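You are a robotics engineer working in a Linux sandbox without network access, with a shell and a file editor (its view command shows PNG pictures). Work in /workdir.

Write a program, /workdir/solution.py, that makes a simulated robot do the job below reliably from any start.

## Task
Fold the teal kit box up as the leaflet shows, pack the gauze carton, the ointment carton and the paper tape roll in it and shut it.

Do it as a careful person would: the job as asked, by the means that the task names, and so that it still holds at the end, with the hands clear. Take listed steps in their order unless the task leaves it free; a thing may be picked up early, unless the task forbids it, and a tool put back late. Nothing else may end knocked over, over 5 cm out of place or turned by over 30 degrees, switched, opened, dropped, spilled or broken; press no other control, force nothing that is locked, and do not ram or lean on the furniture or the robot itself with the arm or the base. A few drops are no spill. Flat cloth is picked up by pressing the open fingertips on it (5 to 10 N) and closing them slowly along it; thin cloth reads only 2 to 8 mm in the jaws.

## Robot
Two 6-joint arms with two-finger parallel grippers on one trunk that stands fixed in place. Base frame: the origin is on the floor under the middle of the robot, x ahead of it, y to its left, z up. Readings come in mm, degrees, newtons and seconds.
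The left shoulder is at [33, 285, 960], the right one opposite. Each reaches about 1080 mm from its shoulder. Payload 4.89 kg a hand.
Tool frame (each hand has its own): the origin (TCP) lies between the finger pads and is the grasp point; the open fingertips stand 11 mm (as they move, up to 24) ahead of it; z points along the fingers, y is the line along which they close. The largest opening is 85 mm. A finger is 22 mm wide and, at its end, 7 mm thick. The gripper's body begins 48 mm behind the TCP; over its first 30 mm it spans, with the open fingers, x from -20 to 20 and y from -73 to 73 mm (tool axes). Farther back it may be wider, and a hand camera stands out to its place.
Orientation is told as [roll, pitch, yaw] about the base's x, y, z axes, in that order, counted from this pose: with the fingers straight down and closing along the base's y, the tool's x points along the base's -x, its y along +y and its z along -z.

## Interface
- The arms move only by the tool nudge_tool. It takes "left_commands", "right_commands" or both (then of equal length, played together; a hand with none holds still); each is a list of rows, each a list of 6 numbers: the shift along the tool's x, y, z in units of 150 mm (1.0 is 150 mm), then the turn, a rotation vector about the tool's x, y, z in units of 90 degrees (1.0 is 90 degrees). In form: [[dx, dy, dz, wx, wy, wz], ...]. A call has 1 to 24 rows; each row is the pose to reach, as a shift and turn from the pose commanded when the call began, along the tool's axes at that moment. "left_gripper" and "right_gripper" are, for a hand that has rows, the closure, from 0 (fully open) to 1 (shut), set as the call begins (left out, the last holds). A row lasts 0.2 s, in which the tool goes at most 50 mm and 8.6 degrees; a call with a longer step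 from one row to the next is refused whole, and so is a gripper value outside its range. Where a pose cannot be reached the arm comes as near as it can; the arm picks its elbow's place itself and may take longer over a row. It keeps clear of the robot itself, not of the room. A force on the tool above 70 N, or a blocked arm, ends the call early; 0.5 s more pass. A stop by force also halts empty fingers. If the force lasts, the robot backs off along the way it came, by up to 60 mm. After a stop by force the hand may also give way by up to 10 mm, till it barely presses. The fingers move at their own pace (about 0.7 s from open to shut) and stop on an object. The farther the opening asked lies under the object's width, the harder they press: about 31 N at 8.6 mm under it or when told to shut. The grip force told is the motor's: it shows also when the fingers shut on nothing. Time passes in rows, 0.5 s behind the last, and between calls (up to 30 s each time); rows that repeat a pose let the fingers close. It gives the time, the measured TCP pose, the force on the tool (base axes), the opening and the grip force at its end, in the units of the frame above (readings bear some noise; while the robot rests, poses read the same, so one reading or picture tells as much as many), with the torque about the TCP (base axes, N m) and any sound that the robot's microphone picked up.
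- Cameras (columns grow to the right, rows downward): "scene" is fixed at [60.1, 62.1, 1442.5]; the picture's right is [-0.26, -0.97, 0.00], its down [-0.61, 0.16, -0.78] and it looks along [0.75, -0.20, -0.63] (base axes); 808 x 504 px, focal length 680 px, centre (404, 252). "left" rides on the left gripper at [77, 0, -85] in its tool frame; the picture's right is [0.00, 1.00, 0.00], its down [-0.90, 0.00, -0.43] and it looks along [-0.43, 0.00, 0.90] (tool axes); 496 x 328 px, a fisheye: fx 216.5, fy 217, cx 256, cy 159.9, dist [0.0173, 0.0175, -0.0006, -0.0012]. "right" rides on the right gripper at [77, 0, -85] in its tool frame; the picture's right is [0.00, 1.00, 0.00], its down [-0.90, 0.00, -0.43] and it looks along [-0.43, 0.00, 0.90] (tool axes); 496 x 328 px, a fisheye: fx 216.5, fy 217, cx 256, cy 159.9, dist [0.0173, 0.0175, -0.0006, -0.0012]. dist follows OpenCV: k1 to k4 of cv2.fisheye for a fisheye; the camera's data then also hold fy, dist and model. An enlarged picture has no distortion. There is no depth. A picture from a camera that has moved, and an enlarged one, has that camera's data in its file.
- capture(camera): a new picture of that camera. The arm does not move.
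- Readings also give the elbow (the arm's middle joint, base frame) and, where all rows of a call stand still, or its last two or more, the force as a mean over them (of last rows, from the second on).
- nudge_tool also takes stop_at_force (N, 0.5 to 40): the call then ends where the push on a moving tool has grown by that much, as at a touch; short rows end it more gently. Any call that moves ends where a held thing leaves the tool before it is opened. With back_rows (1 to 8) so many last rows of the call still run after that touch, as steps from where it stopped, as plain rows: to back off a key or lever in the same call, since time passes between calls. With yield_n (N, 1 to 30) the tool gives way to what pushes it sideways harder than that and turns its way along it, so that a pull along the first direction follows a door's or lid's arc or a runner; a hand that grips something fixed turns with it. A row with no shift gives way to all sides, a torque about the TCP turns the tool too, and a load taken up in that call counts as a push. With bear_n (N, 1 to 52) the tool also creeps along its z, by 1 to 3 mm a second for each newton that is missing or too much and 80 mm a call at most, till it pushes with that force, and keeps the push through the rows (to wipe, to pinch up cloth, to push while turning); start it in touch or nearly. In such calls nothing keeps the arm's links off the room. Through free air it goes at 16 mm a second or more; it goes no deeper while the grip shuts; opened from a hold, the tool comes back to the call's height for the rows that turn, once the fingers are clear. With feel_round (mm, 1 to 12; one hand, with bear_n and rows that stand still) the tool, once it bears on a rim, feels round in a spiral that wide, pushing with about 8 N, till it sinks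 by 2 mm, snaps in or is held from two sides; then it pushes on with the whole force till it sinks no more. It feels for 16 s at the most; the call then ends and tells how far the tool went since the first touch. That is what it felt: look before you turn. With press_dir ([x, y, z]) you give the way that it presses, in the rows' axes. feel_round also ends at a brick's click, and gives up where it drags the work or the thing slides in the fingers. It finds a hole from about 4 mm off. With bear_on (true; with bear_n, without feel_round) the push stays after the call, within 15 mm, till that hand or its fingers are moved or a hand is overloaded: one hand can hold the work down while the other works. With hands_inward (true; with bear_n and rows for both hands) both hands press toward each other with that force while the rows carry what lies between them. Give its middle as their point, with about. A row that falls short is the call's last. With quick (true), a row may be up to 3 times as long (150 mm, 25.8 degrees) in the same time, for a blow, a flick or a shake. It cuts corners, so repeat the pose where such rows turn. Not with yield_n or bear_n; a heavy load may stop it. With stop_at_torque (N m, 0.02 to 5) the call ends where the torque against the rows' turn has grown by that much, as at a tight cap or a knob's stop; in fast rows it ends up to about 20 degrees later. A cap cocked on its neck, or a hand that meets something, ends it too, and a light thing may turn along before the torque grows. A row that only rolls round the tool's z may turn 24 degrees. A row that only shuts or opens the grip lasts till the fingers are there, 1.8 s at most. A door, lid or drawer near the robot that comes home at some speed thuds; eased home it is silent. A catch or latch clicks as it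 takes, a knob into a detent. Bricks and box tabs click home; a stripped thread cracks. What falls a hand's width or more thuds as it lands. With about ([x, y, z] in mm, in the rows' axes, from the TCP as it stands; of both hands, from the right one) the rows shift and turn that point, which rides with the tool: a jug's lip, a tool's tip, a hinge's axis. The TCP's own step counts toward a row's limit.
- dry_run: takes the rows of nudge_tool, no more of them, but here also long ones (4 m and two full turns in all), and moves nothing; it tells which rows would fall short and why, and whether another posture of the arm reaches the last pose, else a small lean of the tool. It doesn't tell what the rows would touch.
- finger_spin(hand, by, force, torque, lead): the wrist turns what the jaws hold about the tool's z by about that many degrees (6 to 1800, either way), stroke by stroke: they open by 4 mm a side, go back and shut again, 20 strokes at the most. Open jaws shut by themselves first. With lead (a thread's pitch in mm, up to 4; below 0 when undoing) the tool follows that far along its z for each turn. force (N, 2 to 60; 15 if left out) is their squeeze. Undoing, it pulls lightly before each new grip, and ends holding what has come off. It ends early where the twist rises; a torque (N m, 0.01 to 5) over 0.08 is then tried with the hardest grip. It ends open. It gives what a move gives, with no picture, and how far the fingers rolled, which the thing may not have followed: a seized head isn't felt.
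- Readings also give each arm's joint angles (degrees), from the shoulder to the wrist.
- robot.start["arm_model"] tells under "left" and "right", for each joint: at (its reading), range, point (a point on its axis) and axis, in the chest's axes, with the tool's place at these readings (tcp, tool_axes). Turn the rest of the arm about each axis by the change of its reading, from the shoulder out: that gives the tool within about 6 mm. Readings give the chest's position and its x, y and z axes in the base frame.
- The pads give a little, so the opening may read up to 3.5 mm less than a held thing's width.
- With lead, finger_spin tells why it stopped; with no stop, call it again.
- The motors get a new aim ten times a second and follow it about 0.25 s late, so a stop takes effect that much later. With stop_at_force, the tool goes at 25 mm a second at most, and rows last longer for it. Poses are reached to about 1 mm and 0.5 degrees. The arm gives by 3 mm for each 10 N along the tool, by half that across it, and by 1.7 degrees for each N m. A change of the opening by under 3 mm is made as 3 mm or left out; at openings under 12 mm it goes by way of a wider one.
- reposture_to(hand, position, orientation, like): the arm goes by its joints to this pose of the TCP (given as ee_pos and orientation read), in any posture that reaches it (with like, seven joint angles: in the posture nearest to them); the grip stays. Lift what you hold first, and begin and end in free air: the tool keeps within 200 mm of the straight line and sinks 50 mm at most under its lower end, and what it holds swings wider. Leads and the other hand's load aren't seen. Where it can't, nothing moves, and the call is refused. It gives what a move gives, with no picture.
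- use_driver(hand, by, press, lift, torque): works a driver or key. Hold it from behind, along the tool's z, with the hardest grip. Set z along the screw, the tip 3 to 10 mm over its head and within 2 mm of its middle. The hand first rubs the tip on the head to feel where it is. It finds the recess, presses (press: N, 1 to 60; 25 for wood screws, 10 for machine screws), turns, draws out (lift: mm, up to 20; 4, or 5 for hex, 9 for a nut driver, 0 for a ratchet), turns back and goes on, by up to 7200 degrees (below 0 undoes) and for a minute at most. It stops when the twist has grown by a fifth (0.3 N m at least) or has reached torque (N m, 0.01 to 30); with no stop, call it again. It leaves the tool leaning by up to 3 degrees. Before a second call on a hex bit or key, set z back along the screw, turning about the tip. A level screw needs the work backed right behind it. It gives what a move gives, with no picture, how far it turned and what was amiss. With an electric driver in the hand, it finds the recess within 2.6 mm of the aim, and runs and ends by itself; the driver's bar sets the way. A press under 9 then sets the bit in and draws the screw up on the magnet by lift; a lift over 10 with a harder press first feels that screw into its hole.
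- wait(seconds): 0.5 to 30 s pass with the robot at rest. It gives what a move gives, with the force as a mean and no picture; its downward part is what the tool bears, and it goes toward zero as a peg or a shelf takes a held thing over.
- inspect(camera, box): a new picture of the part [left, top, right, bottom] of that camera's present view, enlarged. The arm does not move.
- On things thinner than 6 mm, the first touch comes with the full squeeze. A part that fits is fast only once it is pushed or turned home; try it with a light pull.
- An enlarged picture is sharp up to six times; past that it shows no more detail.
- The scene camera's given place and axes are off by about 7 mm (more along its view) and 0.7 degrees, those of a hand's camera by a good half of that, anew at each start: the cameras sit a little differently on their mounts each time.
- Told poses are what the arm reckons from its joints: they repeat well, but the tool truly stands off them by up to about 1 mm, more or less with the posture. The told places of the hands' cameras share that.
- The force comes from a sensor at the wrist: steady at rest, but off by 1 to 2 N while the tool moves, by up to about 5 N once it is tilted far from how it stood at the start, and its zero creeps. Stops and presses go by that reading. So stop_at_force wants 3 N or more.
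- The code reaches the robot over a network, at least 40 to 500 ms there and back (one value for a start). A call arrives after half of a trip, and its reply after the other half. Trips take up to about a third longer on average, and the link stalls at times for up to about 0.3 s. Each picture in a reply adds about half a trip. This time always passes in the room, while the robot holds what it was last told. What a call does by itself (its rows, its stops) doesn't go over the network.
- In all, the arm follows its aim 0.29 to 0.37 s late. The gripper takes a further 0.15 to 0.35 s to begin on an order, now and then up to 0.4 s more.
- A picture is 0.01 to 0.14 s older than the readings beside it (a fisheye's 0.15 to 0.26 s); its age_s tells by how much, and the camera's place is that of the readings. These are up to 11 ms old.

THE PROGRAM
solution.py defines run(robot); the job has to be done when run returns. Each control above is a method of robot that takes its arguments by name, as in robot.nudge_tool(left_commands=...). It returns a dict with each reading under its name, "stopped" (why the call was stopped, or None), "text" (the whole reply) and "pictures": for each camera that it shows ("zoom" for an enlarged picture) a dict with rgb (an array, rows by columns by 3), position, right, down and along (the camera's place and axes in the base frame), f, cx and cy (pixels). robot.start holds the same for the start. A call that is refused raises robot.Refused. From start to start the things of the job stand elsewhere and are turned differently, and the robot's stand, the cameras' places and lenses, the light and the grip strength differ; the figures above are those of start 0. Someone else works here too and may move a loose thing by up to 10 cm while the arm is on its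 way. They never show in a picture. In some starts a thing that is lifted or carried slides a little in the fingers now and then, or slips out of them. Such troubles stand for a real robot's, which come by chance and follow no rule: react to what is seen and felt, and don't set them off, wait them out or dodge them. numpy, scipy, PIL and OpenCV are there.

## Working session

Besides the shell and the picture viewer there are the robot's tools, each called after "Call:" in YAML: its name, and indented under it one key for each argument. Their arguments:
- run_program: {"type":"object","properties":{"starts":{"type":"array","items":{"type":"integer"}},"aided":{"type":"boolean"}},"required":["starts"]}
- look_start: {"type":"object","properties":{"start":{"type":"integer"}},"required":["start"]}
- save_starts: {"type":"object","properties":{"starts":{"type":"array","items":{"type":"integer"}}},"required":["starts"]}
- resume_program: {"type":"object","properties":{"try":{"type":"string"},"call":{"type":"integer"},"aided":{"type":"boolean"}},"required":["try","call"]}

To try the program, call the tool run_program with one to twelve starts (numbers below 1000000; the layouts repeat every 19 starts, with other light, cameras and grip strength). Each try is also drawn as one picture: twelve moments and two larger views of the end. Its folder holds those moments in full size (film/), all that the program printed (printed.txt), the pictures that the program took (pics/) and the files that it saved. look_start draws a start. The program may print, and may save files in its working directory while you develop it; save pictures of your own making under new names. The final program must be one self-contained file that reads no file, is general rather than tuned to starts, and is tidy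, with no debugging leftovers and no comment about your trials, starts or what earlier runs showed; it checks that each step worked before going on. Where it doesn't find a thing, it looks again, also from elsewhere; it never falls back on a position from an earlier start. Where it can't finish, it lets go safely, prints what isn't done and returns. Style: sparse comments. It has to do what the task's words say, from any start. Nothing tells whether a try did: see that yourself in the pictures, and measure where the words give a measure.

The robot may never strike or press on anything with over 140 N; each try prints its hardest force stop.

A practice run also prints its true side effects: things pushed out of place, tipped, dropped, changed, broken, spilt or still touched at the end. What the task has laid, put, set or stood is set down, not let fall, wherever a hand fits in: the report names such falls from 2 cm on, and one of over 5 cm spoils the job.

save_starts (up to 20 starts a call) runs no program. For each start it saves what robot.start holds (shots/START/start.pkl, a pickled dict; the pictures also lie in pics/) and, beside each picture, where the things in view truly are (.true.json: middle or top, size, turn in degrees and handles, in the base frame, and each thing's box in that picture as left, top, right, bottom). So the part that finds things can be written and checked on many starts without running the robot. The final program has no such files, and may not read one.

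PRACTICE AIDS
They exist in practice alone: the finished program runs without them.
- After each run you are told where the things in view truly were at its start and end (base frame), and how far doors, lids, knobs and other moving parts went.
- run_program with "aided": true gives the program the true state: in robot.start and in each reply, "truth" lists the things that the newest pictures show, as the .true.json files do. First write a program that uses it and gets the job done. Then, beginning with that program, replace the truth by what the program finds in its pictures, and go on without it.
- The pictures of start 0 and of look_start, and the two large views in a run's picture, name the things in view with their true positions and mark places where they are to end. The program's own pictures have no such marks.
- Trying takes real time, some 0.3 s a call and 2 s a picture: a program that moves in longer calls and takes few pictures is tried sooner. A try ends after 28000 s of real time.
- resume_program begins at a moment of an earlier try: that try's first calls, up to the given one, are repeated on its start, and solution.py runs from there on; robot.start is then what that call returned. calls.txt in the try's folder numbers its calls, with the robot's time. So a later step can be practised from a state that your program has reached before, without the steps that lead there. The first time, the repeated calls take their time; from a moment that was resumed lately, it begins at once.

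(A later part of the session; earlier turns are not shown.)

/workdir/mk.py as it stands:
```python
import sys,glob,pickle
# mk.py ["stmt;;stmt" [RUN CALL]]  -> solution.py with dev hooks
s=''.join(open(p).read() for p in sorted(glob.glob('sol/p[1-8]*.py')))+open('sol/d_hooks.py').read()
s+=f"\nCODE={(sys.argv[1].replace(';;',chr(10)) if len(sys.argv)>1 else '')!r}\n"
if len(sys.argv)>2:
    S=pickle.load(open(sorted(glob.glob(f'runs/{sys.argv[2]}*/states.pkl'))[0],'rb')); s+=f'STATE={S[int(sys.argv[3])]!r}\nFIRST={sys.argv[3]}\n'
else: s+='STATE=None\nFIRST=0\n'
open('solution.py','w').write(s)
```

View /tmp/in151.png

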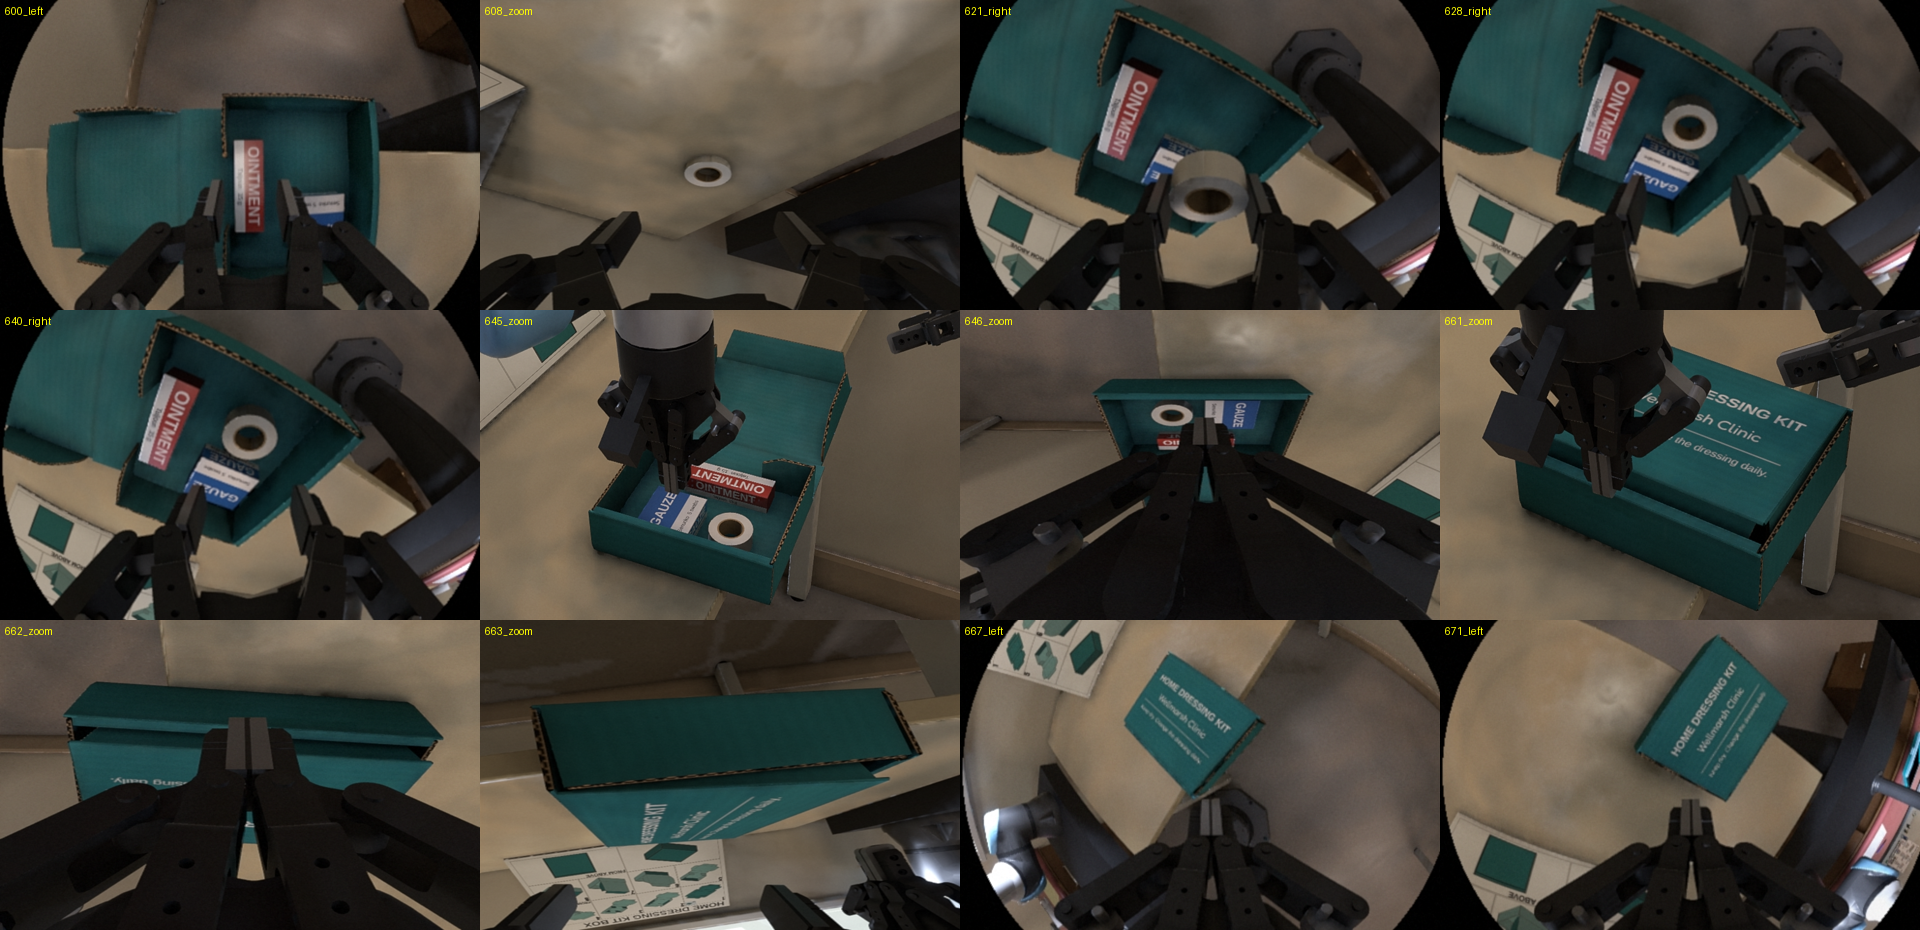

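```bash
cd /workdir && cat probe.py; ls exp exp/s126; ls -t *.py | head -20
```

```text
def run(robot):
    s=robot.start
    print({k:s[k] for k in s if 'ee_pos' in k or 'orient' in k or 'force' in k or 'width' in k or 'joint' in k or k=='stopped'})
    for c in ('scene','left','right'):
        r=robot.capture(camera=c)
        t=r.get('truth') or []
        if isinstance(t,dict): t=t.get('things',t)
        print(c,[(x['name'],x['centre'],x['yaw']) for x in t if 'teal' not in x['name']])
exp:
cal.txt
cal2.txt
cal3.txt
crush.txt
dev088.py
e1.py
e10.py
e11.py
e12.py
e13.py
e2.py
e3.py
e4.py
e5.py
e6.py
e7.py
e8.py
e9.py
leafcases.pkl
s126
scene0.pkl
scene1.pkl
scene10.pkl
scene11.pkl
scene12.pkl
scene13.pkl
scene14.pkl
scene15.pkl
scene16.pkl
scene17.pkl
scene18.pkl
scene2.pkl
scene3.pkl
scene4.pkl
scene5.pkl
scene6.pkl
scene7.pkl
scene8.pkl
scene9.pkl
survey.py

exp/s126:
states.pkl
final_090.py
solution.py
t_ask.py
t_sill.py
t_lf5.py
t_lf4.py
t_lf3.py
t_lf2.py
t_fe.py
t_mv3.py
t_dry.py
t_mv2.py
t_lf.py
t_mv.py
t_far.py
probe.py
final_084.py
t_all.py
t_df.py
t_ff.py
```

```bash
cd /workdir && sed -n 298,345p sol/p6_ways.py; sed -n 288,325p sol/p8_job.py; sed -n '/^# -* the box/,/^# -* the arms/p' solution.py
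```

```text
    return Ways(make, choices, beside(angles, 'front'), opening=ROLL_OPENING)


FRONT_FINGER = grid((-11, 11), (0,), np.arange(-30, 0.1, 2))
FRONT_FINGER = np.vstack([FRONT_FINGER + d * Y for d in (-3.5, 3.5)])


def shut_ways(angles):
    """From the near side, one finger of the open gripper swings the lid over, while the other comes to lie
    behind the back wall and keeps it upright. Stages: above, in, up, over, flap in, down, home, out."""
    def make(spin, lean, turn):
        side = 1 if spin == 180 else -1
        tip = np.array([0, 46 * side, tip_lead(WIDEST)])

        def at(wall, lid, x, roll, behind=None):
            R = rot(-roll * X) @ rot(turn * Z) @ tilt(spin, lean)
            F = panel_frame('lid', {'back': wall, 'lid': lid})
            pusher, backer = ((FRONT_FINGER - d * tip * Y) @ R.T + x * X for d in (0, 2))
            point = apply(F, [x, 122, -SKIN - (pusher[pusher[:, 0] < 88.6] @ F[:3, 2]).max()])
            along = 80
            if behind is not None:
                along = (75.4 + behind - backer[backer[:, 0] < 92, 1].min() - point[1]) / F[1, 1]
            return tool(point + along * F[:3, 1], R, tip)

        def rising(total):
            x, roll = np.interp(total, (20, 70), (74, 70)), np.interp(total, (0, 90), (20, 45))
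            return at(0.62 * total, 0.38 * total, x, roll)

        def lowering(lid, behind=0):
            return at(90, lid, 70, min(45, 105 - lid), behind)

        start = at(-3, 0, 74, 20)
        outside = shifted(start, 60 * X)
        return ([raised(outside, 115)], [outside, start], [rising(t) for t in range(0, 121, 8)],
                [rising(128), rising(136), lowering(52, 4), lowering(56, 1), lowering(62)],
                [lowering(a) for a in (61, 60, 66, 72, 78)], [lowering(a) for a in range(80, 93, 2)],
                [shifted(lowering(92), 70 * Z)])

    choices = [(spin, lean, turn, (spin == 0) + abs(lean - 60) / 2 + abs(turn) / 2)
               for spin in (0, 180) for lean in (55, 60, 65) for turn in (0,)]
    return Ways(make, choices, TABLE_TOP + card(angles, ['near side']), opening=WIDEST)


def guide_ways(angles):
    """A shut finger holds the tray by the top of its front wall and guides the flap in behind it.
    Stages: above, holding, leaning back, upright again, out."""
    def make(x, spin, lean_x):
        def at(lean, y=-63, up=0):
            self.press({helper: stages[1][0]})
            rig.move({worker: upright[0]}, step=18, rest=1)
            rig.move({worker: upright}, step=6)
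            for pose, (opening, _, _) in zip(down, ROLL_ARC):
                rig.move({worker: pose}, step=3, rest=1 if opening > 20 else 3, grip={worker: opening})
            rig.move({worker: out[0]}, rest=3, grip={worker: 30})
            rig.move({worker: out})
            rig.move({helper: stages[0]}, step=15, rest=2)
            rig.trail = []
            self.update(self.box.T, after('inner'))
            self.locate()
        for x, force in ((0, 18), (-45, 22), (20, 26), (0, 34)):
            if self.is_rolled() and rig.heard.count('click') < 2:
                pressing = press_ways([(x, -70.5, WALL_TOP, 0)], card(self.box.angles), most=8)
                hand, (_, touch, _) = self.approach(pressing)
                self.doubts = (), SPRUNG
                self.press({hand: touch[0]}, force)
                self.lift_off([hand])
                self.locate()
        return self.is_rolled()

    def is_rolled(self):
        return self.box.angles['front'] > 80 and self.box.angles['inner'] > 70

    def free_places(self, name, poses):
        """Places on the table, in its axes, that are well clear of the box at these poses and of the other things."""
        spots = grid(np.arange(-470, -50, 30), np.arange(self.ends[0] + 70, self.ends[1] - 70, 30), [0])
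        points = apply(self.table, spots)
        reach = np.min([np.linalg.norm((points - ARM_BASE * MIRROR[h])[:, :2], axis=1) for h in HANDS], 0)
        room = np.minimum(self.room_at(points, poses) - 30,
                          clearance(points[:, None] + 5 * Z, np.zeros(1), self.walls(but=name))) - SIZES[name][0] / 2
        costs = (strain(room - 10, 70) + np.maximum(reach - 780, 0) / 10
                 + np.linalg.norm(points - self.items[name][:3, 3], axis=1) / 100)
        if costs.min() >= NEVER:
            raise NoWay(f'there is no free place for the {name}')
        return [(*spots[k], yaw, costs[k]) for k in np.argsort(costs)[:16] if costs[k] < NEVER
                for yaw in range(0, 360, 30)]

# ---------------------------------------------------------------- the box

SKIN = 1.4  # half the card's thickness


def strip(y0, y1, x0, x1=None):
    x1 = x1 or x0
    return [(-x0, y0), (x0, y0), (x1, y1), (-x1, y1)]


def lay_out():
    """Panel name: (parent, outline in the flat blank, whose first edge is the crease)."""
    panels = {
        'base': (None, strip(-74, 74, 91.5)),
        'front': ('base', strip(-74, -122, 91.5)),
        'top': ('front', strip(-122, -129, 88)),
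        'inner': ('top', strip(-129, -174, 88, 86)),
        'back': ('base', strip(74, 122, 91.5)),
        'lid': ('back', strip(122, 260, 87.2)),
        'flap': ('lid', strip(260, 300, 82, 71)),
    }
    for side, sign in (('near', 1), ('far', -1)):
        for name, parent, outline in (
                ('side', 'base', [(91.5, -70.7), (91.5, 70.7), (139.5, 70.7), (139.5, -70.7)]),
                ('front ear', side + ' side', [(94, -70.7), (137.5, -70.7), (137.5, -110), (128, -130), (94, -130)]),
                ('back ear', side + ' side', [(95, 70.7), (137.6, 70.7), (137.6, 106), (128, 126), (95, 126)]),
                ('wing', 'lid', [(87.2, 254), (87.2, 128.5), (96, 131.5), (104, 138), (115, 151), (127, 171),
                                 (127, 237.5)])):
            panels[f'{side} {name}'] = (parent, [(sign * x, y) for x, y in outline])
    return panels


class Panel:
    def __init__(self, parent, outline):
        self.parent = parent
        self.corners = np.c_[np.array(outline, float), np.zeros(len(outline))]
        self.ends = np.roll(self.corners, -1, axis=0)
        normals = np.cross(unit(self.ends - self.corners), Z)
        self.normals = normals * np.sign(np.sum(normals * (self.corners - self.corners.mean(0)), 1))[:, None]
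        self.limits = np.sum(self.normals * self.corners, 1)
        self.out = -self.normals[0]
        self.axis = np.cross(self.out, Z)
        self.length = np.ptp(self.corners @ self.out)
        self.low, self.high = self.corners.min(0) - SKIN * Z, self.corners.max(0) + SKIN * Z

    def holds(self, points, rim=0.0):
        return (points @ self.normals.T - self.limits).max(-1) < rim

    def bent(self, angle):
        R = rot(angle * self.axis)
        return frame(R, self.corners[0] - R @ self.corners[0])


PANELS = {name: Panel(*data) for name, data in lay_out().items()}
NAMES = list(PANELS)
FLOORS = ('base', 'back', 'lid')  # the panels that lie flat while the box is open
WALLS = [name for name in NAMES if name not in FLOORS]


def family(name):
    """A panel and all that hang on it."""
    return [name] + [n for child in NAMES if PANELS[child].parent == name for n in family(child)]


def panel_frame(name, angles):
    """From flat coordinates to box axes."""
    panel = PANELS[name]
    return panel_frame(panel.parent, angles) @ panel.bent(angles.get(name, 0.0)) if panel.parent else frame(p=SKIN * Z)


def card(angles, names=NAMES):
    """Panels as obstacles, in box axes."""
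    return [block(panel_frame(n, angles), PANELS[n].low, PANELS[n].high) for n in names]


def higher_than(level, blocks):
    return [(pose, half) for pose, half in blocks if pose[2, 3] + np.abs(pose[2, :3]) @ half > level]


def moved_blocks(T, blocks):
    return [(T @ pose, half) for pose, half in blocks]


class Box:
    def __init__(self, T, angles=None):
        self.T = T
        self.angles = dict.fromkeys(NAMES[1:], 0.0) | (angles or {})
        self.frames = {name: T @ panel_frame(name, self.angles) for name in NAMES}

    def moved(self, shift=(0, 0, 0), yaw=0.0, angles=None):
        return Box(frame(rot(yaw * Z) @ self.T[:3, :3], self.T[:3, 3] + shift), self.angles | (angles or {}))

    def mirrored(self):
        """The same box with its x reversed, so that near and far change names."""
        swap = {'near': 'far', 'far': 'near'}
        return Box(self.T @ np.diag([-1, 1, 1, 1]),
                   {' '.join(swap.get(word, word) for word in name.split()): a for name, a in self.angles.items()})

    def bears(self, point, names=FLOORS):
        """Whether a point lies over one of these flat panels."""
        return any(PANELS[name].holds(apply(np.linalg.inv(self.T), point)) for name in names)

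    def corners(self, names=NAMES):
        return np.vstack([apply(self.frames[n], PANELS[n].corners) for n in names])


def in_room(T, poses):
    """Tool poses given in the axes T, which may be mirrored, as poses in the room."""
    return T @ np.asarray(poses) @ np.diag([1, np.sign(np.linalg.det(T)), 1, 1])


# ---------------------------------------------------------------- the arms
```

```bash
cd /workdir && cat > probe2.py <<'E'
import numpy as np
def run(robot):
    s=robot.start; T={}
    for c in ('scene','left','right'):
        r=robot.capture(camera=c)
        t=r.get('truth') or []
        if isinstance(t,dict): t=t.get('things',t)
        for x in t: T[x['name']]=x
    b=T['teal kit box']; a=np.radians(b['yaw']); R=np.array([[np.cos(a),-np.sin(a),0],[np.sin(a),np.cos(a),0],[0,0,1]])
    loc=lambda p:((np.array(p)-b['centre'])@R).round().tolist()
    print('BOX',b['centre'],b['yaw'],b.get('tilt'))
    print([(n[:5],loc(x['centre']),round(x['yaw']-b['yaw']),x.get('tilt')) for n,x in T.items() if 'teal' not in n])
    print([(n[13:],x.get('now')) for n,x in T.items() if n[13:] in('back wall','lid','lid flap','right lid wing','left lid wing')])
    print([(h,loc(s[h+'_ee_pos']),(np.array(s[h+'_force'])@R).round().tolist()) for h in('left','right')])
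E
cp probe2.py solution.py
```

```text
(no output)
```

Call:
resume_program:
  try: "091_start151"
  call: 593
  aided: true

```text
start 151: the program ran to its end; ended at 1313 s after 3 calls; force stops 0; side effects: none; picture: runs/092_start151/film.png
truly, at the start (base frame, mm): teal kit box middle [711.0, 257.0, 741.0], turned 118.0 degrees; gauze carton middle [941.0, 173.0, 751.0], turned 136.0 degrees; teal kit box inside top [710.0, 256.0, 743.0], turned 118.0 degrees; ointment carton middle [986.0, 287.0, 750.0], turned -116.0 degrees; paper tape roll middle [323.0, 236.0, 749.0], turned 96.0 degrees; teal kit box left lid wing middle [588.0, 74.0, 741.0], turned to 0.0 degrees (shut 90.0, open 0.0); teal kit box left back ear middle [678.0, 109.0, 741.0], turned to 0.0 degrees (shut 90.0, open 0.0); teal kit box lid middle [542.0, 168.0, 741.0], turned to -0.0 degrees (shut 90.0, open 0.0); teal kit box lid flap middle [463.0, 127.0, 741.0], turned to 0.0 degrees (shut 90.0, open 0.0); teal kit box left side middle [765.0, 155.0, 741.0], turned to 0.0 degrees (shut 90.0, open 0.0); leaflet middle [665.0, 534.0, 873.0], turned -3.0 degrees; teal kit box back wall middle [624.0, 212.0, 741.0], turned to -0.0 degrees (shut 90.0, open 0.0); teal kit box right lid wing middle [490.0, 260.0, 741.0], turned to 0.0 degrees (shut 90.0, open 0.0); teal kit box right back ear middle [571.0, 314.0, 741.0], turned to 0.0 degrees (shut 90.0, open 0.0); teal kit box right side middle [658.0, 360.0, 741.0], turned to 0.0 degrees (shut 90.0, open 0.0); teal kit box left front ear middle [853.0, 201.0, 741.0], turned to -0.0 degrees (shut 90.0, open 0.0)
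truly, at the end (base frame, mm): teal kit box middle [551.0, 140.0, 741.0], turned -89.0 degrees; gauze carton middle [531.0, 170.0, 754.0], turned 1.0 degrees; teal kit box inside top [553.0, 140.0, 743.0], turned -89.0 degrees; ointment carton middle [599.0, 134.0, 753.0], turned 91.0 degrees; paper tape roll middle [534.0, 108.0, 752.0], turned 56.0 degrees; teal kit box wall top middle [480.0, 139.0, 790.0], turned to 83.8 degrees (shut 90.0, open 0.0); teal kit box inner wall middle [484.0, 139.0, 767.0], turned to 95.3 degrees (shut 90.0, open 0.0); teal kit box front wall middle [477.0, 139.0, 766.0], turned to 89.4 degrees (shut 90.0, open 0.0); teal kit box right lid wing middle [744.0, 58.0, 773.0], turned to 95.6 degrees (shut 90.0, open 0.0); teal kit box left side middle [550.0, 232.0, 766.0], turned to 90.5 degrees (shut 90.0, open 0.0); teal kit box lid flap middle [816.0, 144.0, 781.0], turned to 66.7 degrees (shut 90.0, open 0.0); teal kit box right side middle [552.0, 49.0, 766.0], turned to 90.3 degrees (shut 90.0, open 0.0); teal kit box lid middle [742.0, 143.0, 754.0], turned to -0.3 degrees (shut 90.0, open 0.0); teal kit box left back ear middle [621.0, 206.0, 765.0], turned to 90.4 degrees (shut 90.0, open 0.0); teal kit box right back ear middle [622.0, 77.0, 765.0], turned to 91.0 degrees (shut 90.0, open 0.0); teal kit box back wall middle [649.0, 142.0, 744.0], turned to 6.5 degrees (shut 90.0, open 0.0)
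truly, parts that move: teal kit box left lid wing turns from 90 (shut) to 0 (open) degrees: 0 at the start, 0 to 167.1 on the way, 100 at the end; teal kit box left back ear turns from 90 (shut) to 0 (open) degrees: 0 at the start, -50.4 to 152.5 on the way, 90.4 at the end; teal kit box lid turns from 90 (shut) to 0 (open) degrees: -0 at the start, -2.6 to -0 on the way, -0.3 at the end; teal kit box lid flap turns from 90 (shut) to 0 (open) degrees: 0 at the start, 0 to 113.6 on the way, 66.7 at the end; teal kit box left side turns from 90 (shut) to 0 (open) degrees: 0 at the start, 0 to 152.2 on the way, 90.5 at the end; teal kit box back wall turns from 90 (shut) to 0 (open) degrees: -0 at the start, -0.8 to 90.5 on the way, 6.5 at the end; teal kit box right lid wing turns from 90 (shut) to 0 (open) degrees: 0 at the start, -0.5 to 159.9 on the way, 95.6 at the end; teal kit box right back ear turns from 90 (shut) to 0 (open) degrees: 0 at the start, -45.9 to 154.2 on the way, 91 at the end
BOX [551.0, 140.0, 741.0] -89.0 0
[('gauze', [-30.0, -19.0, 13.0], 90, 0), ('ointm', [7.0, 48.0, 12.0], 180, 0), ('paper', [32.0, -18.0, 11.0], 145, 0)]
[('right lid wing', 95.6), ('lid flap', 66.7), ('lid', -0.3), ('back wall', 6.5)]
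[('left', [-1.0, -77.0, 133.0], [-1.0, -0.0, 2.0]), ('right', [142.0, 246.0, 114.0], [-2.0, 1.0, -0.0])]
```

Call:
resume_program:
  try: "091_start151"
  call: 601
  aided: true

```text
start 151: the program ran to its end; ended at 1334 s after 3 calls; force stops 0; side effects: w kit front is still touched; w kit roll is still touched; w kit lid is still touched; picture: runs/093_start151/film.png
truly, at the start (base frame, mm): teal kit box middle [711.0, 257.0, 741.0], turned 118.0 degrees; gauze carton middle [941.0, 173.0, 751.0], turned 136.0 degrees; teal kit box inside top [710.0, 256.0, 743.0], turned 118.0 degrees; ointment carton middle [986.0, 287.0, 750.0], turned -116.0 degrees; paper tape roll middle [323.0, 236.0, 749.0], turned 96.0 degrees; teal kit box left lid wing middle [588.0, 74.0, 741.0], turned to 0.0 degrees (shut 90.0, open 0.0); teal kit box left back ear middle [678.0, 109.0, 741.0], turned to 0.0 degrees (shut 90.0, open 0.0); teal kit box lid middle [542.0, 168.0, 741.0], turned to -0.0 degrees (shut 90.0, open 0.0); teal kit box lid flap middle [463.0, 127.0, 741.0], turned to 0.0 degrees (shut 90.0, open 0.0); teal kit box left side middle [765.0, 155.0, 741.0], turned to 0.0 degrees (shut 90.0, open 0.0); leaflet middle [665.0, 534.0, 873.0], turned -3.0 degrees; teal kit box back wall middle [624.0, 212.0, 741.0], turned to -0.0 degrees (shut 90.0, open 0.0); teal kit box right lid wing middle [490.0, 260.0, 741.0], turned to 0.0 degrees (shut 90.0, open 0.0); teal kit box right back ear middle [571.0, 314.0, 741.0], turned to 0.0 degrees (shut 90.0, open 0.0); teal kit box right side middle [658.0, 360.0, 741.0], turned to 0.0 degrees (shut 90.0, open 0.0); teal kit box left front ear middle [853.0, 201.0, 741.0], turned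 to -0.0 degrees (shut 90.0, open 0.0)
truly, at the end (base frame, mm): teal kit box middle [552.0, 139.0, 741.0], turned -90.0 degrees; gauze carton middle [531.0, 171.0, 754.0], turned -2.0 degrees; teal kit box inside top [553.0, 138.0, 743.0], turned -90.0 degrees; ointment carton middle [600.0, 131.0, 753.0], turned 90.0 degrees; paper tape roll middle [509.0, 122.0, 752.0], turned 114.0 degrees; teal kit box wall top middle [482.0, 139.0, 790.0], turned to 83.9 degrees (shut 90.0, open 0.0); teal kit box lid flap middle [489.0, 139.0, 844.0], turned to 66.6 degrees (shut 90.0, open 0.0); teal kit box right back ear middle [621.0, 74.0, 765.0], turned to 91.0 degrees (shut 90.0, open 0.0); teal kit box front wall middle [478.0, 139.0, 766.0], turned to 90.5 degrees (shut 90.0, open 0.0); teal kit box inner wall middle [485.0, 139.0, 766.0], turned to 95.2 degrees (shut 90.0, open 0.0); teal kit box right lid wing middle [553.0, 53.0, 808.0], turned to 95.5 degrees (shut 90.0, open 0.0); teal kit box right side middle [551.0, 47.0, 766.0], turned to 90.3 degrees (shut 90.0, open 0.0); teal kit box back wall middle [626.0, 138.0, 766.0], turned to 90.5 degrees (shut 90.0, open 0.0); teal kit box lid middle [565.0, 138.0, 823.0], turned to 60.8 degrees (shut 90.0, open 0.0); teal kit box left lid wing middle [554.0, 222.0, 808.0], turned to 99.9 degrees (shut 90.0, open 0.0); teal kit box left side middle [552.0, 230.0, 766.0], turned to 90.5 degrees (shut 90.0, open 0.0)
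truly, parts that move: teal kit box left lid wing turns from 90 (shut) to 0 (open) degrees: 0 at the start, 0 to 99.9 on the way, 99.9 at the end; teal kit box left back ear turns from 90 (shut) to 0 (open) degrees: 0 at the start, 0 to 90.4 on the way, 90.4 at the end; teal kit box lid turns from 90 (shut) to 0 (open) degrees: -0 at the start, -0.3 to 60.8 on the way, 60.8 at the end; teal kit box lid flap turns from 90 (shut) to 0 (open) degrees: 0 at the start, 0 to 66.7 on the way, 66.6 at the end; teal kit box left side turns from 90 (shut) to 0 (open) degrees: 0 at the start, 0 to 90.5 on the way, 90.5 at the end; teal kit box back wall turns from 90 (shut) to 0 (open) degrees: -0 at the start, -0 to 90.6 on the way, 90.5 at the end; teal kit box right lid wing turns from 90 (shut) to 0 (open) degrees: 0 at the start, 0 to 95.6 on the way, 95.5 at the end; teal kit box right back ear turns from 90 (shut) to 0 (open) degrees: 0 at the start, 0 to 91 on the way, 91 at the end
BOX [552.0, 139.0, 741.0] -90.0 0
[('gauze', [-32.0, -21.0, 13.0], 88, 0), ('ointm', [8.0, 48.0, 12.0], 180, 0), ('paper', [17.0, -43.0, 11.0], 204, 0)]
[('lid flap', 66.6), ('right lid wing', 95.5), ('back wall', 90.5), ('lid', 60.8), ('left lid wing', 99.9)]
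[('left', [-1.0, -89.0, 68.0], [-2.0, -2.0, 9.0]), ('right', [76.0, 54.0, 64.0], [-3.0, 2.0, 2.0])]
```

Call:
resume_program:
  try: "091_start151"
  call: 594
  aided: true

```text
start 151: the program ran to its end; ended at 1316 s after 3 calls; force stops 0; side effects: none; picture: runs/094_start151/film.png
truly, at the start (base frame, mm): teal kit box middle [711.0, 257.0, 741.0], turned 118.0 degrees; gauze carton middle [941.0, 173.0, 751.0], turned 136.0 degrees; teal kit box inside top [710.0, 256.0, 743.0], turned 118.0 degrees; ointment carton middle [986.0, 287.0, 750.0], turned -116.0 degrees; paper tape roll middle [323.0, 236.0, 749.0], turned 96.0 degrees; teal kit box left lid wing middle [588.0, 74.0, 741.0], turned to 0.0 degrees (shut 90.0, open 0.0); teal kit box left back ear middle [678.0, 109.0, 741.0], turned to 0.0 degrees (shut 90.0, open 0.0); teal kit box lid middle [542.0, 168.0, 741.0], turned to -0.0 degrees (shut 90.0, open 0.0); teal kit box lid flap middle [463.0, 127.0, 741.0], turned to 0.0 degrees (shut 90.0, open 0.0); teal kit box left side middle [765.0, 155.0, 741.0], turned to 0.0 degrees (shut 90.0, open 0.0); leaflet middle [665.0, 534.0, 873.0], turned -3.0 degrees; teal kit box back wall middle [624.0, 212.0, 741.0], turned to -0.0 degrees (shut 90.0, open 0.0); teal kit box right lid wing middle [490.0, 260.0, 741.0], turned to 0.0 degrees (shut 90.0, open 0.0); teal kit box right back ear middle [571.0, 314.0, 741.0], turned to 0.0 degrees (shut 90.0, open 0.0); teal kit box right side middle [658.0, 360.0, 741.0], turned to 0.0 degrees (shut 90.0, open 0.0); teal kit box left front ear middle [853.0, 201.0, 741.0], turned to -0.0 degrees (shut 90.0, open 0.0)
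truly, at the end (base frame, mm): teal kit box middle [551.0, 140.0, 741.0], turned -89.0 degrees; gauze carton middle [531.0, 170.0, 754.0], turned 1.0 degrees; teal kit box inside top [553.0, 140.0, 743.0], turned -89.0 degrees; ointment carton middle [599.0, 134.0, 753.0], turned 91.0 degrees; paper tape roll middle [534.0, 108.0, 752.0], turned 56.0 degrees; teal kit box wall top middle [480.0, 139.0, 790.0], turned to 83.8 degrees (shut 90.0, open 0.0); teal kit box inner wall middle [484.0, 139.0, 767.0], turned to 95.3 degrees (shut 90.0, open 0.0); teal kit box front wall middle [477.0, 139.0, 766.0], turned to 89.4 degrees (shut 90.0, open 0.0); teal kit box right lid wing middle [744.0, 58.0, 773.0], turned to 95.6 degrees (shut 90.0, open 0.0); teal kit box left side middle [550.0, 232.0, 766.0], turned to 90.5 degrees (shut 90.0, open 0.0); teal kit box right side middle [552.0, 49.0, 766.0], turned to 90.3 degrees (shut 90.0, open 0.0); teal kit box lid flap middle [816.0, 144.0, 781.0], turned to 66.7 degrees (shut 90.0, open 0.0); teal kit box left back ear middle [621.0, 206.0, 765.0], turned to 90.4 degrees (shut 90.0, open 0.0); teal kit box right back ear middle [622.0, 77.0, 765.0], turned to 91.0 degrees (shut 90.0, open 0.0); teal kit box lid middle [742.0, 143.0, 754.0], turned to -0.3 degrees (shut 90.0, open 0.0); teal kit box back wall middle [649.0, 142.0, 744.0], turned to 6.5 degrees (shut 90.0, open 0.0)
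truly, parts that move: teal kit box left lid wing turns from 90 (shut) to 0 (open) degrees: 0 at the start, 0 to 0 on the way, 0 at the end; teal kit box left back ear turns from 90 (shut) to 0 (open) degrees: 0 at the start, 0 to 90.4 on the way, 90.4 at the end; teal kit box lid turns from 90 (shut) to 0 (open) degrees: -0 at the start, -0.3 to -0 on the way, -0.3 at the end; teal kit box lid flap turns from 90 (shut) to 0 (open) degrees: 0 at the start, 0 to 66.7 on the way, 66.7 at the end; teal kit box left side turns from 90 (shut) to 0 (open) degrees: 0 at the start, 0 to 90.5 on the way, 90.5 at the end; teal kit box back wall turns from 90 (shut) to 0 (open) degrees: -0 at the start, -0 to 6.5 on the way, 6.5 at the end; teal kit box right lid wing turns from 90 (shut) to 0 (open) degrees: 0 at the start, 0 to 95.6 on the way, 95.6 at the end; teal kit box right back ear turns from 90 (shut) to 0 (open) degrees: 0 at the start, 0 to 91 on the way, 91 at the end
BOX [551.0, 140.0, 741.0] -89.0 0
[('gauze', [-30.0, -19.0, 13.0], 90, 0), ('ointm', [7.0, 48.0, 12.0], 180, 0), ('paper', [32.0, -18.0, 11.0], 145, 0)]
[('right lid wing', 95.6), ('lid flap', 66.7), ('lid', -0.3), ('back wall', 6.5)]
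[('left', [-2.0, -76.0, 85.0], [-1.0, 1.0, 1.0]), ('right', [143.0, 246.0, 114.0], [-2.0, 1.0, -1.0])]
```

Call:
resume_program:
  try: "091_start151"
  call: 596
  aided: true

```text
start 151: the program ran to its end; ended at 1319 s after 3 calls; force stops 0; side effects: w kit roll is still touched; picture: runs/095_start151/film.png
truly, at the start (base frame, mm): teal kit box middle [711.0, 257.0, 741.0], turned 118.0 degrees; gauze carton middle [941.0, 173.0, 751.0], turned 136.0 degrees; teal kit box inside top [710.0, 256.0, 743.0], turned 118.0 degrees; ointment carton middle [986.0, 287.0, 750.0], turned -116.0 degrees; paper tape roll middle [323.0, 236.0, 749.0], turned 96.0 degrees; teal kit box left lid wing middle [588.0, 74.0, 741.0], turned to 0.0 degrees (shut 90.0, open 0.0); teal kit box left back ear middle [678.0, 109.0, 741.0], turned to 0.0 degrees (shut 90.0, open 0.0); teal kit box lid middle [542.0, 168.0, 741.0], turned to -0.0 degrees (shut 90.0, open 0.0); teal kit box lid flap middle [463.0, 127.0, 741.0], turned to 0.0 degrees (shut 90.0, open 0.0); teal kit box left side middle [765.0, 155.0, 741.0], turned to 0.0 degrees (shut 90.0, open 0.0); leaflet middle [665.0, 534.0, 873.0], turned -3.0 degrees; teal kit box back wall middle [624.0, 212.0, 741.0], turned to -0.0 degrees (shut 90.0, open 0.0); teal kit box right lid wing middle [490.0, 260.0, 741.0], turned to 0.0 degrees (shut 90.0, open 0.0); teal kit box right back ear middle [571.0, 314.0, 741.0], turned to 0.0 degrees (shut 90.0, open 0.0); teal kit box right side middle [658.0, 360.0, 741.0], turned to 0.0 degrees (shut 90.0, open 0.0); teal kit box left front ear middle [853.0, 201.0, 741.0], turned to -0.0 degrees (shut 90.0, open 0.0)
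truly, at the end (base frame, mm): teal kit box middle [551.0, 140.0, 741.0], turned -89.0 degrees; gauze carton middle [531.0, 170.0, 754.0], turned 1.0 degrees; teal kit box inside top [553.0, 140.0, 743.0], turned -89.0 degrees; ointment carton middle [599.0, 134.0, 753.0], turned 91.0 degrees; paper tape roll middle [534.0, 108.0, 752.0], turned 56.0 degrees; teal kit box wall top middle [481.0, 139.0, 790.0], turned to 83.8 degrees (shut 90.0, open 0.0); teal kit box inner wall middle [484.0, 139.0, 767.0], turned to 95.3 degrees (shut 90.0, open 0.0); teal kit box front wall middle [477.0, 139.0, 766.0], turned to 90.2 degrees (shut 90.0, open 0.0); teal kit box right lid wing middle [744.0, 58.0, 773.0], turned to 95.6 degrees (shut 90.0, open 0.0); teal kit box left side middle [550.0, 232.0, 766.0], turned to 90.5 degrees (shut 90.0, open 0.0); teal kit box right side middle [552.0, 49.0, 766.0], turned to 90.3 degrees (shut 90.0, open 0.0); teal kit box lid flap middle [816.0, 144.0, 781.0], turned to 66.7 degrees (shut 90.0, open 0.0); teal kit box left back ear middle [621.0, 206.0, 765.0], turned to 90.4 degrees (shut 90.0, open 0.0); teal kit box right back ear middle [622.0, 77.0, 765.0], turned to 91.0 degrees (shut 90.0, open 0.0); teal kit box lid middle [742.0, 143.0, 754.0], turned to -0.3 degrees (shut 90.0, open 0.0); teal kit box back wall middle [649.0, 142.0, 744.0], turned to 6.5 degrees (shut 90.0, open 0.0)
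truly, parts that move: teal kit box left lid wing turns from 90 (shut) to 0 (open) degrees: 0 at the start, 0 to 0 on the way, 0 at the end; teal kit box left back ear turns from 90 (shut) to 0 (open) degrees: 0 at the start, 0 to 90.4 on the way, 90.4 at the end; teal kit box lid turns from 90 (shut) to 0 (open) degrees: -0 at the start, -0.3 to -0 on the way, -0.3 at the end; teal kit box lid flap turns from 90 (shut) to 0 (open) degrees: 0 at the start, 0 to 66.7 on the way, 66.7 at the end; teal kit box left side turns from 90 (shut) to 0 (open) degrees: 0 at the start, 0 to 90.5 on the way, 90.5 at the end; teal kit box back wall turns from 90 (shut) to 0 (open) degrees: -0 at the start, -0 to 6.5 on the way, 6.5 at the end; teal kit box right lid wing turns from 90 (shut) to 0 (open) degrees: 0 at the start, 0 to 95.6 on the way, 95.6 at the end; teal kit box right back ear turns from 90 (shut) to 0 (open) degrees: 0 at the start, 0 to 91 on the way, 91 at the end
BOX [551.0, 140.0, 741.0] -89.0 0
[('gauze', [-30.0, -19.0, 13.0], 90, 0), ('ointm', [7.0, 48.0, 12.0], 180, 0), ('paper', [32.0, -18.0, 11.0], 145, 0)]
[('right lid wing', 95.6), ('lid flap', 66.7), ('lid', -0.3), ('back wall', 6.5)]
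[('left', [-2.0, -75.0, 73.0], [-3.0, -1.0, 16.0]), ('right', [142.0, 245.0, 114.0], [-2.0, 1.0, -0.0])]
```

Call:
resume_program:
  try: "091_start151"
  call: 599
  aided: true

```text
start 151: the program ran to its end; ended at 1330 s after 3 calls; force stops 0; side effects: w kit roll is still touched; w kit lid is still touched; picture: runs/096_start151/film.png
truly, at the start (base frame, mm): teal kit box middle [711.0, 257.0, 741.0], turned 118.0 degrees; gauze carton middle [941.0, 173.0, 751.0], turned 136.0 degrees; teal kit box inside top [710.0, 256.0, 743.0], turned 118.0 degrees; ointment carton middle [986.0, 287.0, 750.0], turned -116.0 degrees; paper tape roll middle [323.0, 236.0, 749.0], turned 96.0 degrees; teal kit box left lid wing middle [588.0, 74.0, 741.0], turned to 0.0 degrees (shut 90.0, open 0.0); teal kit box left back ear middle [678.0, 109.0, 741.0], turned to 0.0 degrees (shut 90.0, open 0.0); teal kit box lid middle [542.0, 168.0, 741.0], turned to -0.0 degrees (shut 90.0, open 0.0); teal kit box lid flap middle [463.0, 127.0, 741.0], turned to 0.0 degrees (shut 90.0, open 0.0); teal kit box left side middle [765.0, 155.0, 741.0], turned to 0.0 degrees (shut 90.0, open 0.0); leaflet middle [665.0, 534.0, 873.0], turned -3.0 degrees; teal kit box back wall middle [624.0, 212.0, 741.0], turned to -0.0 degrees (shut 90.0, open 0.0); teal kit box right lid wing middle [490.0, 260.0, 741.0], turned to 0.0 degrees (shut 90.0, open 0.0); teal kit box right back ear middle [571.0, 314.0, 741.0], turned to 0.0 degrees (shut 90.0, open 0.0); teal kit box right side middle [658.0, 360.0, 741.0], turned to 0.0 degrees (shut 90.0, open 0.0); teal kit box left front ear middle [853.0, 201.0, 741.0], turned to -0.0 degrees (shut 90.0,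 open 0.0)
truly, at the end (base frame, mm): teal kit box middle [551.0, 140.0, 742.0], turned -89.0 degrees; gauze carton middle [530.0, 170.0, 754.0], turned 1.0 degrees; teal kit box inside top [553.0, 140.0, 744.0], turned -89.0 degrees; ointment carton middle [599.0, 133.0, 754.0], turned 91.0 degrees; paper tape roll middle [534.0, 107.0, 753.0], turned 56.0 degrees; teal kit box wall top middle [481.0, 139.0, 790.0], turned to 83.8 degrees (shut 90.0, open 0.0); teal kit box inner wall middle [484.0, 139.0, 767.0], turned to 95.3 degrees (shut 90.0, open 0.0); teal kit box front wall middle [477.0, 139.0, 766.0], turned to 90.5 degrees (shut 90.0, open 0.0); teal kit box right lid wing middle [632.0, 56.0, 863.0], turned to 95.6 degrees (shut 90.0, open 0.0); teal kit box lid middle [648.0, 141.0, 857.0], turned to 6.0 degrees (shut 90.0, open 0.0); teal kit box right back ear middle [622.0, 77.0, 766.0], turned to 91.0 degrees (shut 90.0, open 0.0); teal kit box back wall middle [631.0, 141.0, 766.0], turned to 74.6 degrees (shut 90.0, open 0.0); teal kit box left side middle [550.0, 231.0, 766.0], turned to 90.5 degrees (shut 90.0, open 0.0); teal kit box right side middle [552.0, 49.0, 766.0], turned to 90.3 degrees (shut 90.0, open 0.0); teal kit box lid flap middle [643.0, 141.0, 936.0], turned to 66.6 degrees (shut 90.0, open 0.0); teal kit box left lid wing middle [630.0, 225.0, 863.0], turned to 100.0 degrees (shut 90.0, open 0.0)
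truly, parts that move: teal kit box left lid wing turns from 90 (shut) to 0 (open) degrees: 0 at the start, 0 to 100 on the way, 100 at the end; teal kit box left back ear turns from 90 (shut) to 0 (open) degrees: 0 at the start, 0 to 90.4 on the way, 90.4 at the end; teal kit box lid turns from 90 (shut) to 0 (open) degrees: -0 at the start, -0.3 to 6 on the way, 6 at the end; teal kit box lid flap turns from 90 (shut) to 0 (open) degrees: 0 at the start, 0 to 66.7 on the way, 66.6 at the end; teal kit box left side turns from 90 (shut) to 0 (open) degrees: 0 at the start, 0 to 90.5 on the way, 90.5 at the end; teal kit box back wall turns from 90 (shut) to 0 (open) degrees: -0 at the start, -0 to 74.6 on the way, 74.6 at the end; teal kit box right lid wing turns from 90 (shut) to 0 (open) degrees: 0 at the start, 0 to 95.6 on the way, 95.6 at the end; teal kit box right back ear turns from 90 (shut) to 0 (open) degrees: 0 at the start, 0 to 91 on the way, 91 at the end
BOX [551.0, 140.0, 742.0] -89.0 0
[('gauze', [-30.0, -20.0, 12.0], 90, 0), ('ointm', [8.0, 48.0, 12.0], 180, 0), ('paper', [33.0, -18.0, 11.0], 145, 0)]
[('right lid wing', 95.6), ('lid', 6.0), ('back wall', 74.6), ('lid flap', 66.6), ('left lid wing', 100.0)]
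[('left', [-1.0, -76.0, 72.0], [-3.0, -1.0, 16.0]), ('right', [78.0, 145.0, 91.0], [-2.0, 3.0, -2.0])]
```

```bash
cd /workdir && grep -E "^(59[3-9]|60[0-6]) " runs/091_start151/calls.txt
```

```text
593 1312.9 s inspect
594 1315.2 s nudge_tool
595 1317.3 s nudge_tool
596 1318.8 s nudge_tool
597 1321.5 s nudge_tool
598 1323.7 s nudge_tool
599 1329.2 s nudge_tool
600 1331.3 s nudge_tool
601 1334.0 s nudge_tool
602 1339.4 s nudge_tool
603 1342.9 s nudge_tool
604 1345.4 s nudge_tool
605 1349.0 s nudge_tool
606 1349.0 s inspect
```

Call:
resume_program:
  try: "091_start151"
  call: 600
  aided: true

```text
start 151: the program ran to its end; ended at 1332 s after 3 calls; force stops 0; side effects: w kit roll is still touched; w kit lid is still touched; picture: runs/097_start151/film.png
truly, at the start (base frame, mm): teal kit box middle [711.0, 257.0, 741.0], turned 118.0 degrees; gauze carton middle [941.0, 173.0, 751.0], turned 136.0 degrees; teal kit box inside top [710.0, 256.0, 743.0], turned 118.0 degrees; ointment carton middle [986.0, 287.0, 750.0], turned -116.0 degrees; paper tape roll middle [323.0, 236.0, 749.0], turned 96.0 degrees; teal kit box left lid wing middle [588.0, 74.0, 741.0], turned to 0.0 degrees (shut 90.0, open 0.0); teal kit box left back ear middle [678.0, 109.0, 741.0], turned to 0.0 degrees (shut 90.0, open 0.0); teal kit box lid middle [542.0, 168.0, 741.0], turned to -0.0 degrees (shut 90.0, open 0.0); teal kit box lid flap middle [463.0, 127.0, 741.0], turned to 0.0 degrees (shut 90.0, open 0.0); teal kit box left side middle [765.0, 155.0, 741.0], turned to 0.0 degrees (shut 90.0, open 0.0); leaflet middle [665.0, 534.0, 873.0], turned -3.0 degrees; teal kit box back wall middle [624.0, 212.0, 741.0], turned to -0.0 degrees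 (shut 90.0, open 0.0); teal kit box right lid wing middle [490.0, 260.0, 741.0], turned to 0.0 degrees (shut 90.0, open 0.0); teal kit box right back ear middle [571.0, 314.0, 741.0], turned to 0.0 degrees (shut 90.0, open 0.0); teal kit box right side middle [658.0, 360.0, 741.0], turned to 0.0 degrees (shut 90.0, open 0.0); teal kit box left front ear middle [853.0, 201.0, 741.0], turned to -0.0 degrees (shut 90.0, open 0.0)
truly, at the end (base frame, mm): teal kit box middle [551.0, 140.0, 742.0], turned -89.0 degrees; gauze carton middle [530.0, 170.0, 755.0], turned 1.0 degrees; teal kit box inside top [553.0, 140.0, 744.0], turned -89.0 degrees; ointment carton middle [599.0, 133.0, 755.0], turned 91.0 degrees; paper tape roll middle [534.0, 107.0, 753.0], turned 56.0 degrees; teal kit box wall top middle [480.0, 139.0, 790.0], turned to 83.8 degrees (shut 90.0, open 0.0); teal kit box inner wall middle [484.0, 139.0, 767.0], turned to 95.3 degrees (shut 90.0, open 0.0); teal kit box front wall middle [477.0, 139.0, 766.0], turned to 90.5 degrees (shut 90.0, open 0.0); teal kit box right lid wing middle [583.0, 55.0, 852.0], turned to 95.5 degrees (shut 90.0, open 0.0); teal kit box right back ear middle [622.0, 76.0, 767.0], turned to 91.0 degrees (shut 90.0, open 0.0); teal kit box lid middle [600.0, 140.0, 856.0], turned to 19.5 degrees (shut 90.0, open 0.0); teal kit box back wall middle [625.0, 141.0, 767.0], turned to 90.6 degrees (shut 90.0, open 0.0); teal kit box right side middle [552.0, 48.0, 766.0], turned to 90.3 degrees (shut 90.0, open 0.0); teal kit box left side middle [550.0, 231.0, 766.0], turned to 90.5 degrees (shut 90.0, open 0.0); teal kit box lid flap middle [556.0, 140.0, 921.0], turned to 66.6 degrees (shut 90.0, open 0.0); teal kit box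 left lid wing middle [581.0, 224.0, 852.0], turned to 99.9 degrees (shut 90.0, open 0.0)
truly, parts that move: teal kit box left lid wing turns from 90 (shut) to 0 (open) degrees: 0 at the start, 0 to 100 on the way, 99.9 at the end; teal kit box left back ear turns from 90 (shut) to 0 (open) degrees: 0 at the start, 0 to 0 on the way, 0 at the end; teal kit box lid turns from 90 (shut) to 0 (open) degrees: -0 at the start, -0 to 19.5 on the way, 19.5 at the end; teal kit box lid flap turns from 90 (shut) to 0 (open) degrees: 0 at the start, 0 to 66.6 on the way, 66.6 at the end; teal kit box left side turns from 90 (shut) to 0 (open) degrees: 0 at the start, 0 to 90.5 on the way, 90.5 at the end; teal kit box back wall turns from 90 (shut) to 0 (open) degrees: -0 at the start, -0 to 90.6 on the way, 90.6 at the end; teal kit box right lid wing turns from 90 (shut) to 0 (open) degrees: 0 at the start, 0 to 95.6 on the way, 95.5 at the end; teal kit box right back ear turns from 90 (shut) to 0 (open) degrees: 0 at the start, 0 to 91 on the way, 91 at the end
BOX [551.0, 140.0, 742.0] -89.0 1
[('gauze', [-30.0, -20.0, 13.0], 90, 1), ('ointm', [8.0, 48.0, 13.0], 180, 1), ('paper', [33.0, -18.0, 11.0], 145, 1), ('leafl', [-392.0, 121.0, 131.0], 86, 0)]
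[('right lid wing', 95.5), ('lid', 19.5), ('back wall', 90.6), ('lid flap', 66.6), ('left lid wing', 99.9)]
[('left', [-1.0, -76.0, 72.0], [-2.0, -1.0, 17.0]), ('right', [79.0, 93.0, 92.0], [-3.0, 4.0, -1.0])]
```

```bash
cd /workdir; python mk.py "j.survey();;j.plan_stations()"
```

```text
(no output)
```

Call:
resume_program:
  try: "091_start151"
  call: 1
  aided: true

```text
start 151: the program ran to its end; ended at 107 s after 38 calls; force stops 0; side effects: none; picture: runs/098_start151/film.png
truly, at the start (base frame, mm): teal kit box middle [711.0, 257.0, 741.0], turned 118.0 degrees; gauze carton middle [941.0, 173.0, 751.0], turned 136.0 degrees; teal kit box inside top [710.0, 256.0, 743.0], turned 118.0 degrees; ointment carton middle [986.0, 287.0, 750.0], turned -116.0 degrees; paper tape roll middle [323.0, 236.0, 749.0], turned 96.0 degrees; teal kit box left lid wing middle [588.0, 74.0, 741.0], turned to 0.0 degrees (shut 90.0, open 0.0); teal kit box left back ear middle [678.0, 109.0, 741.0], turned to 0.0 degrees (shut 90.0, open 0.0); teal kit box lid middle [542.0, 168.0, 741.0], turned to -0.0 degrees (shut 90.0, open 0.0); teal kit box lid flap middle [463.0, 127.0, 741.0], turned to 0.0 degrees (shut 90.0, open 0.0); teal kit box left side middle [765.0, 155.0, 741.0], turned to 0.0 degrees (shut 90.0, open 0.0); leaflet middle [665.0, 534.0, 873.0], turned -3.0 degrees; teal kit box back wall middle [624.0, 212.0, 741.0], turned to -0.0 degrees (shut 90.0, open 0.0); teal kit box right lid wing middle [490.0, 260.0, 741.0], turned to 0.0 degrees (shut 90.0, open 0.0); teal kit box right back ear middle [571.0, 314.0, 741.0], turned to 0.0 degrees (shut 90.0, open 0.0); teal kit box right side middle [658.0, 360.0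, 741.0], turned to 0.0 degrees (shut 90.0, open 0.0); teal kit box left front ear middle [853.0, 201.0, 741.0], turned to -0.0 degrees (shut 90.0, open 0.0)
truly, at the end (base frame, mm): teal kit box middle [711.0, 257.0, 742.0], turned 118.0 degrees; gauze carton middle [941.0, 173.0, 751.0], turned 136.0 degrees; teal kit box inside top [710.0, 256.0, 743.0], turned 118.0 degrees; ointment carton middle [986.0, 287.0, 750.0], turned -116.0 degrees; paper tape roll middle [323.0, 236.0, 749.0], turned 96.0 degrees; teal kit box back wall middle [624.0, 212.0, 741.0], turned to -0.0 degrees (shut 90.0, open 0.0); teal kit box front wall middle [798.0, 303.0, 741.0], turned to 0.0 degrees (shut 90.0, open 0.0); teal kit box right side middle [658.0, 360.0, 742.0], turned to 0.0 degrees (shut 90.0, open 0.0); teal kit box left side middle [765.0, 155.0, 742.0], turned to 0.0 degrees (shut 90.0, open 0.0); teal kit box wall top middle [822.0, 315.0, 741.0], turned to -0.0 degrees (shut 90.0, open 0.0); teal kit box right back ear middle [571.0, 314.0, 742.0], turned to 0.0 degrees (shut 90.0, open 0.0); teal kit box left back ear middle [678.0, 109.0, 742.0], turned to 0.0 degrees (shut 90.0, open 0.0); teal kit box right front ear middle [746.0, 406.0, 742.0], turned to 0.0 degrees (shut 90.0, open 0.0); teal kit box inner wall middle [846.0, 328.0, 741.0], turned to -0.0 degrees (shut 90.0, open 0.0); teal kit box left front ear middle [853.0, 201.0, 741.0], turned to 0.0 degrees (shut 90.0, open 0.0); teal kit box lid middle [542.0, 168.0, 741.0], turned to 0.0 degrees (shut 90.0, open 0.0)
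truly, parts that move: teal kit box left lid wing turns from 90 (shut) to 0 (open) degrees: 0 at the start, 0 to 0 on the way, 0 at the end; teal kit box left back ear turns from 90 (shut) to 0 (open) degrees: 0 at the start, 0 to 0 on the way, 0 at the end; teal kit box lid turns from 90 (shut) to 0 (open) degrees: -0 at the start, -0 to -0 on the way, 0 at the end; teal kit box lid flap turns from 90 (shut) to 0 (open) degrees: 0 at the start, 0 to 0 on the way, 0 at the end; teal kit box left side turns from 90 (shut) to 0 (open) degrees: 0 at the start, 0 to 0 on the way, 0 at the end; teal kit box back wall turns from 90 (shut) to 0 (open) degrees: -0 at the start, -0 to -0 on the way, -0 at the end; teal kit box right lid wing turns from 90 (shut) to 0 (open) degrees: 0 at the start, 0 to 0 on the way, 0 at the end; teal kit box right back ear turns from 90 (shut) to 0 (open) degrees: 0 at the start, 0 to 0 on the way, 0 at the end
```

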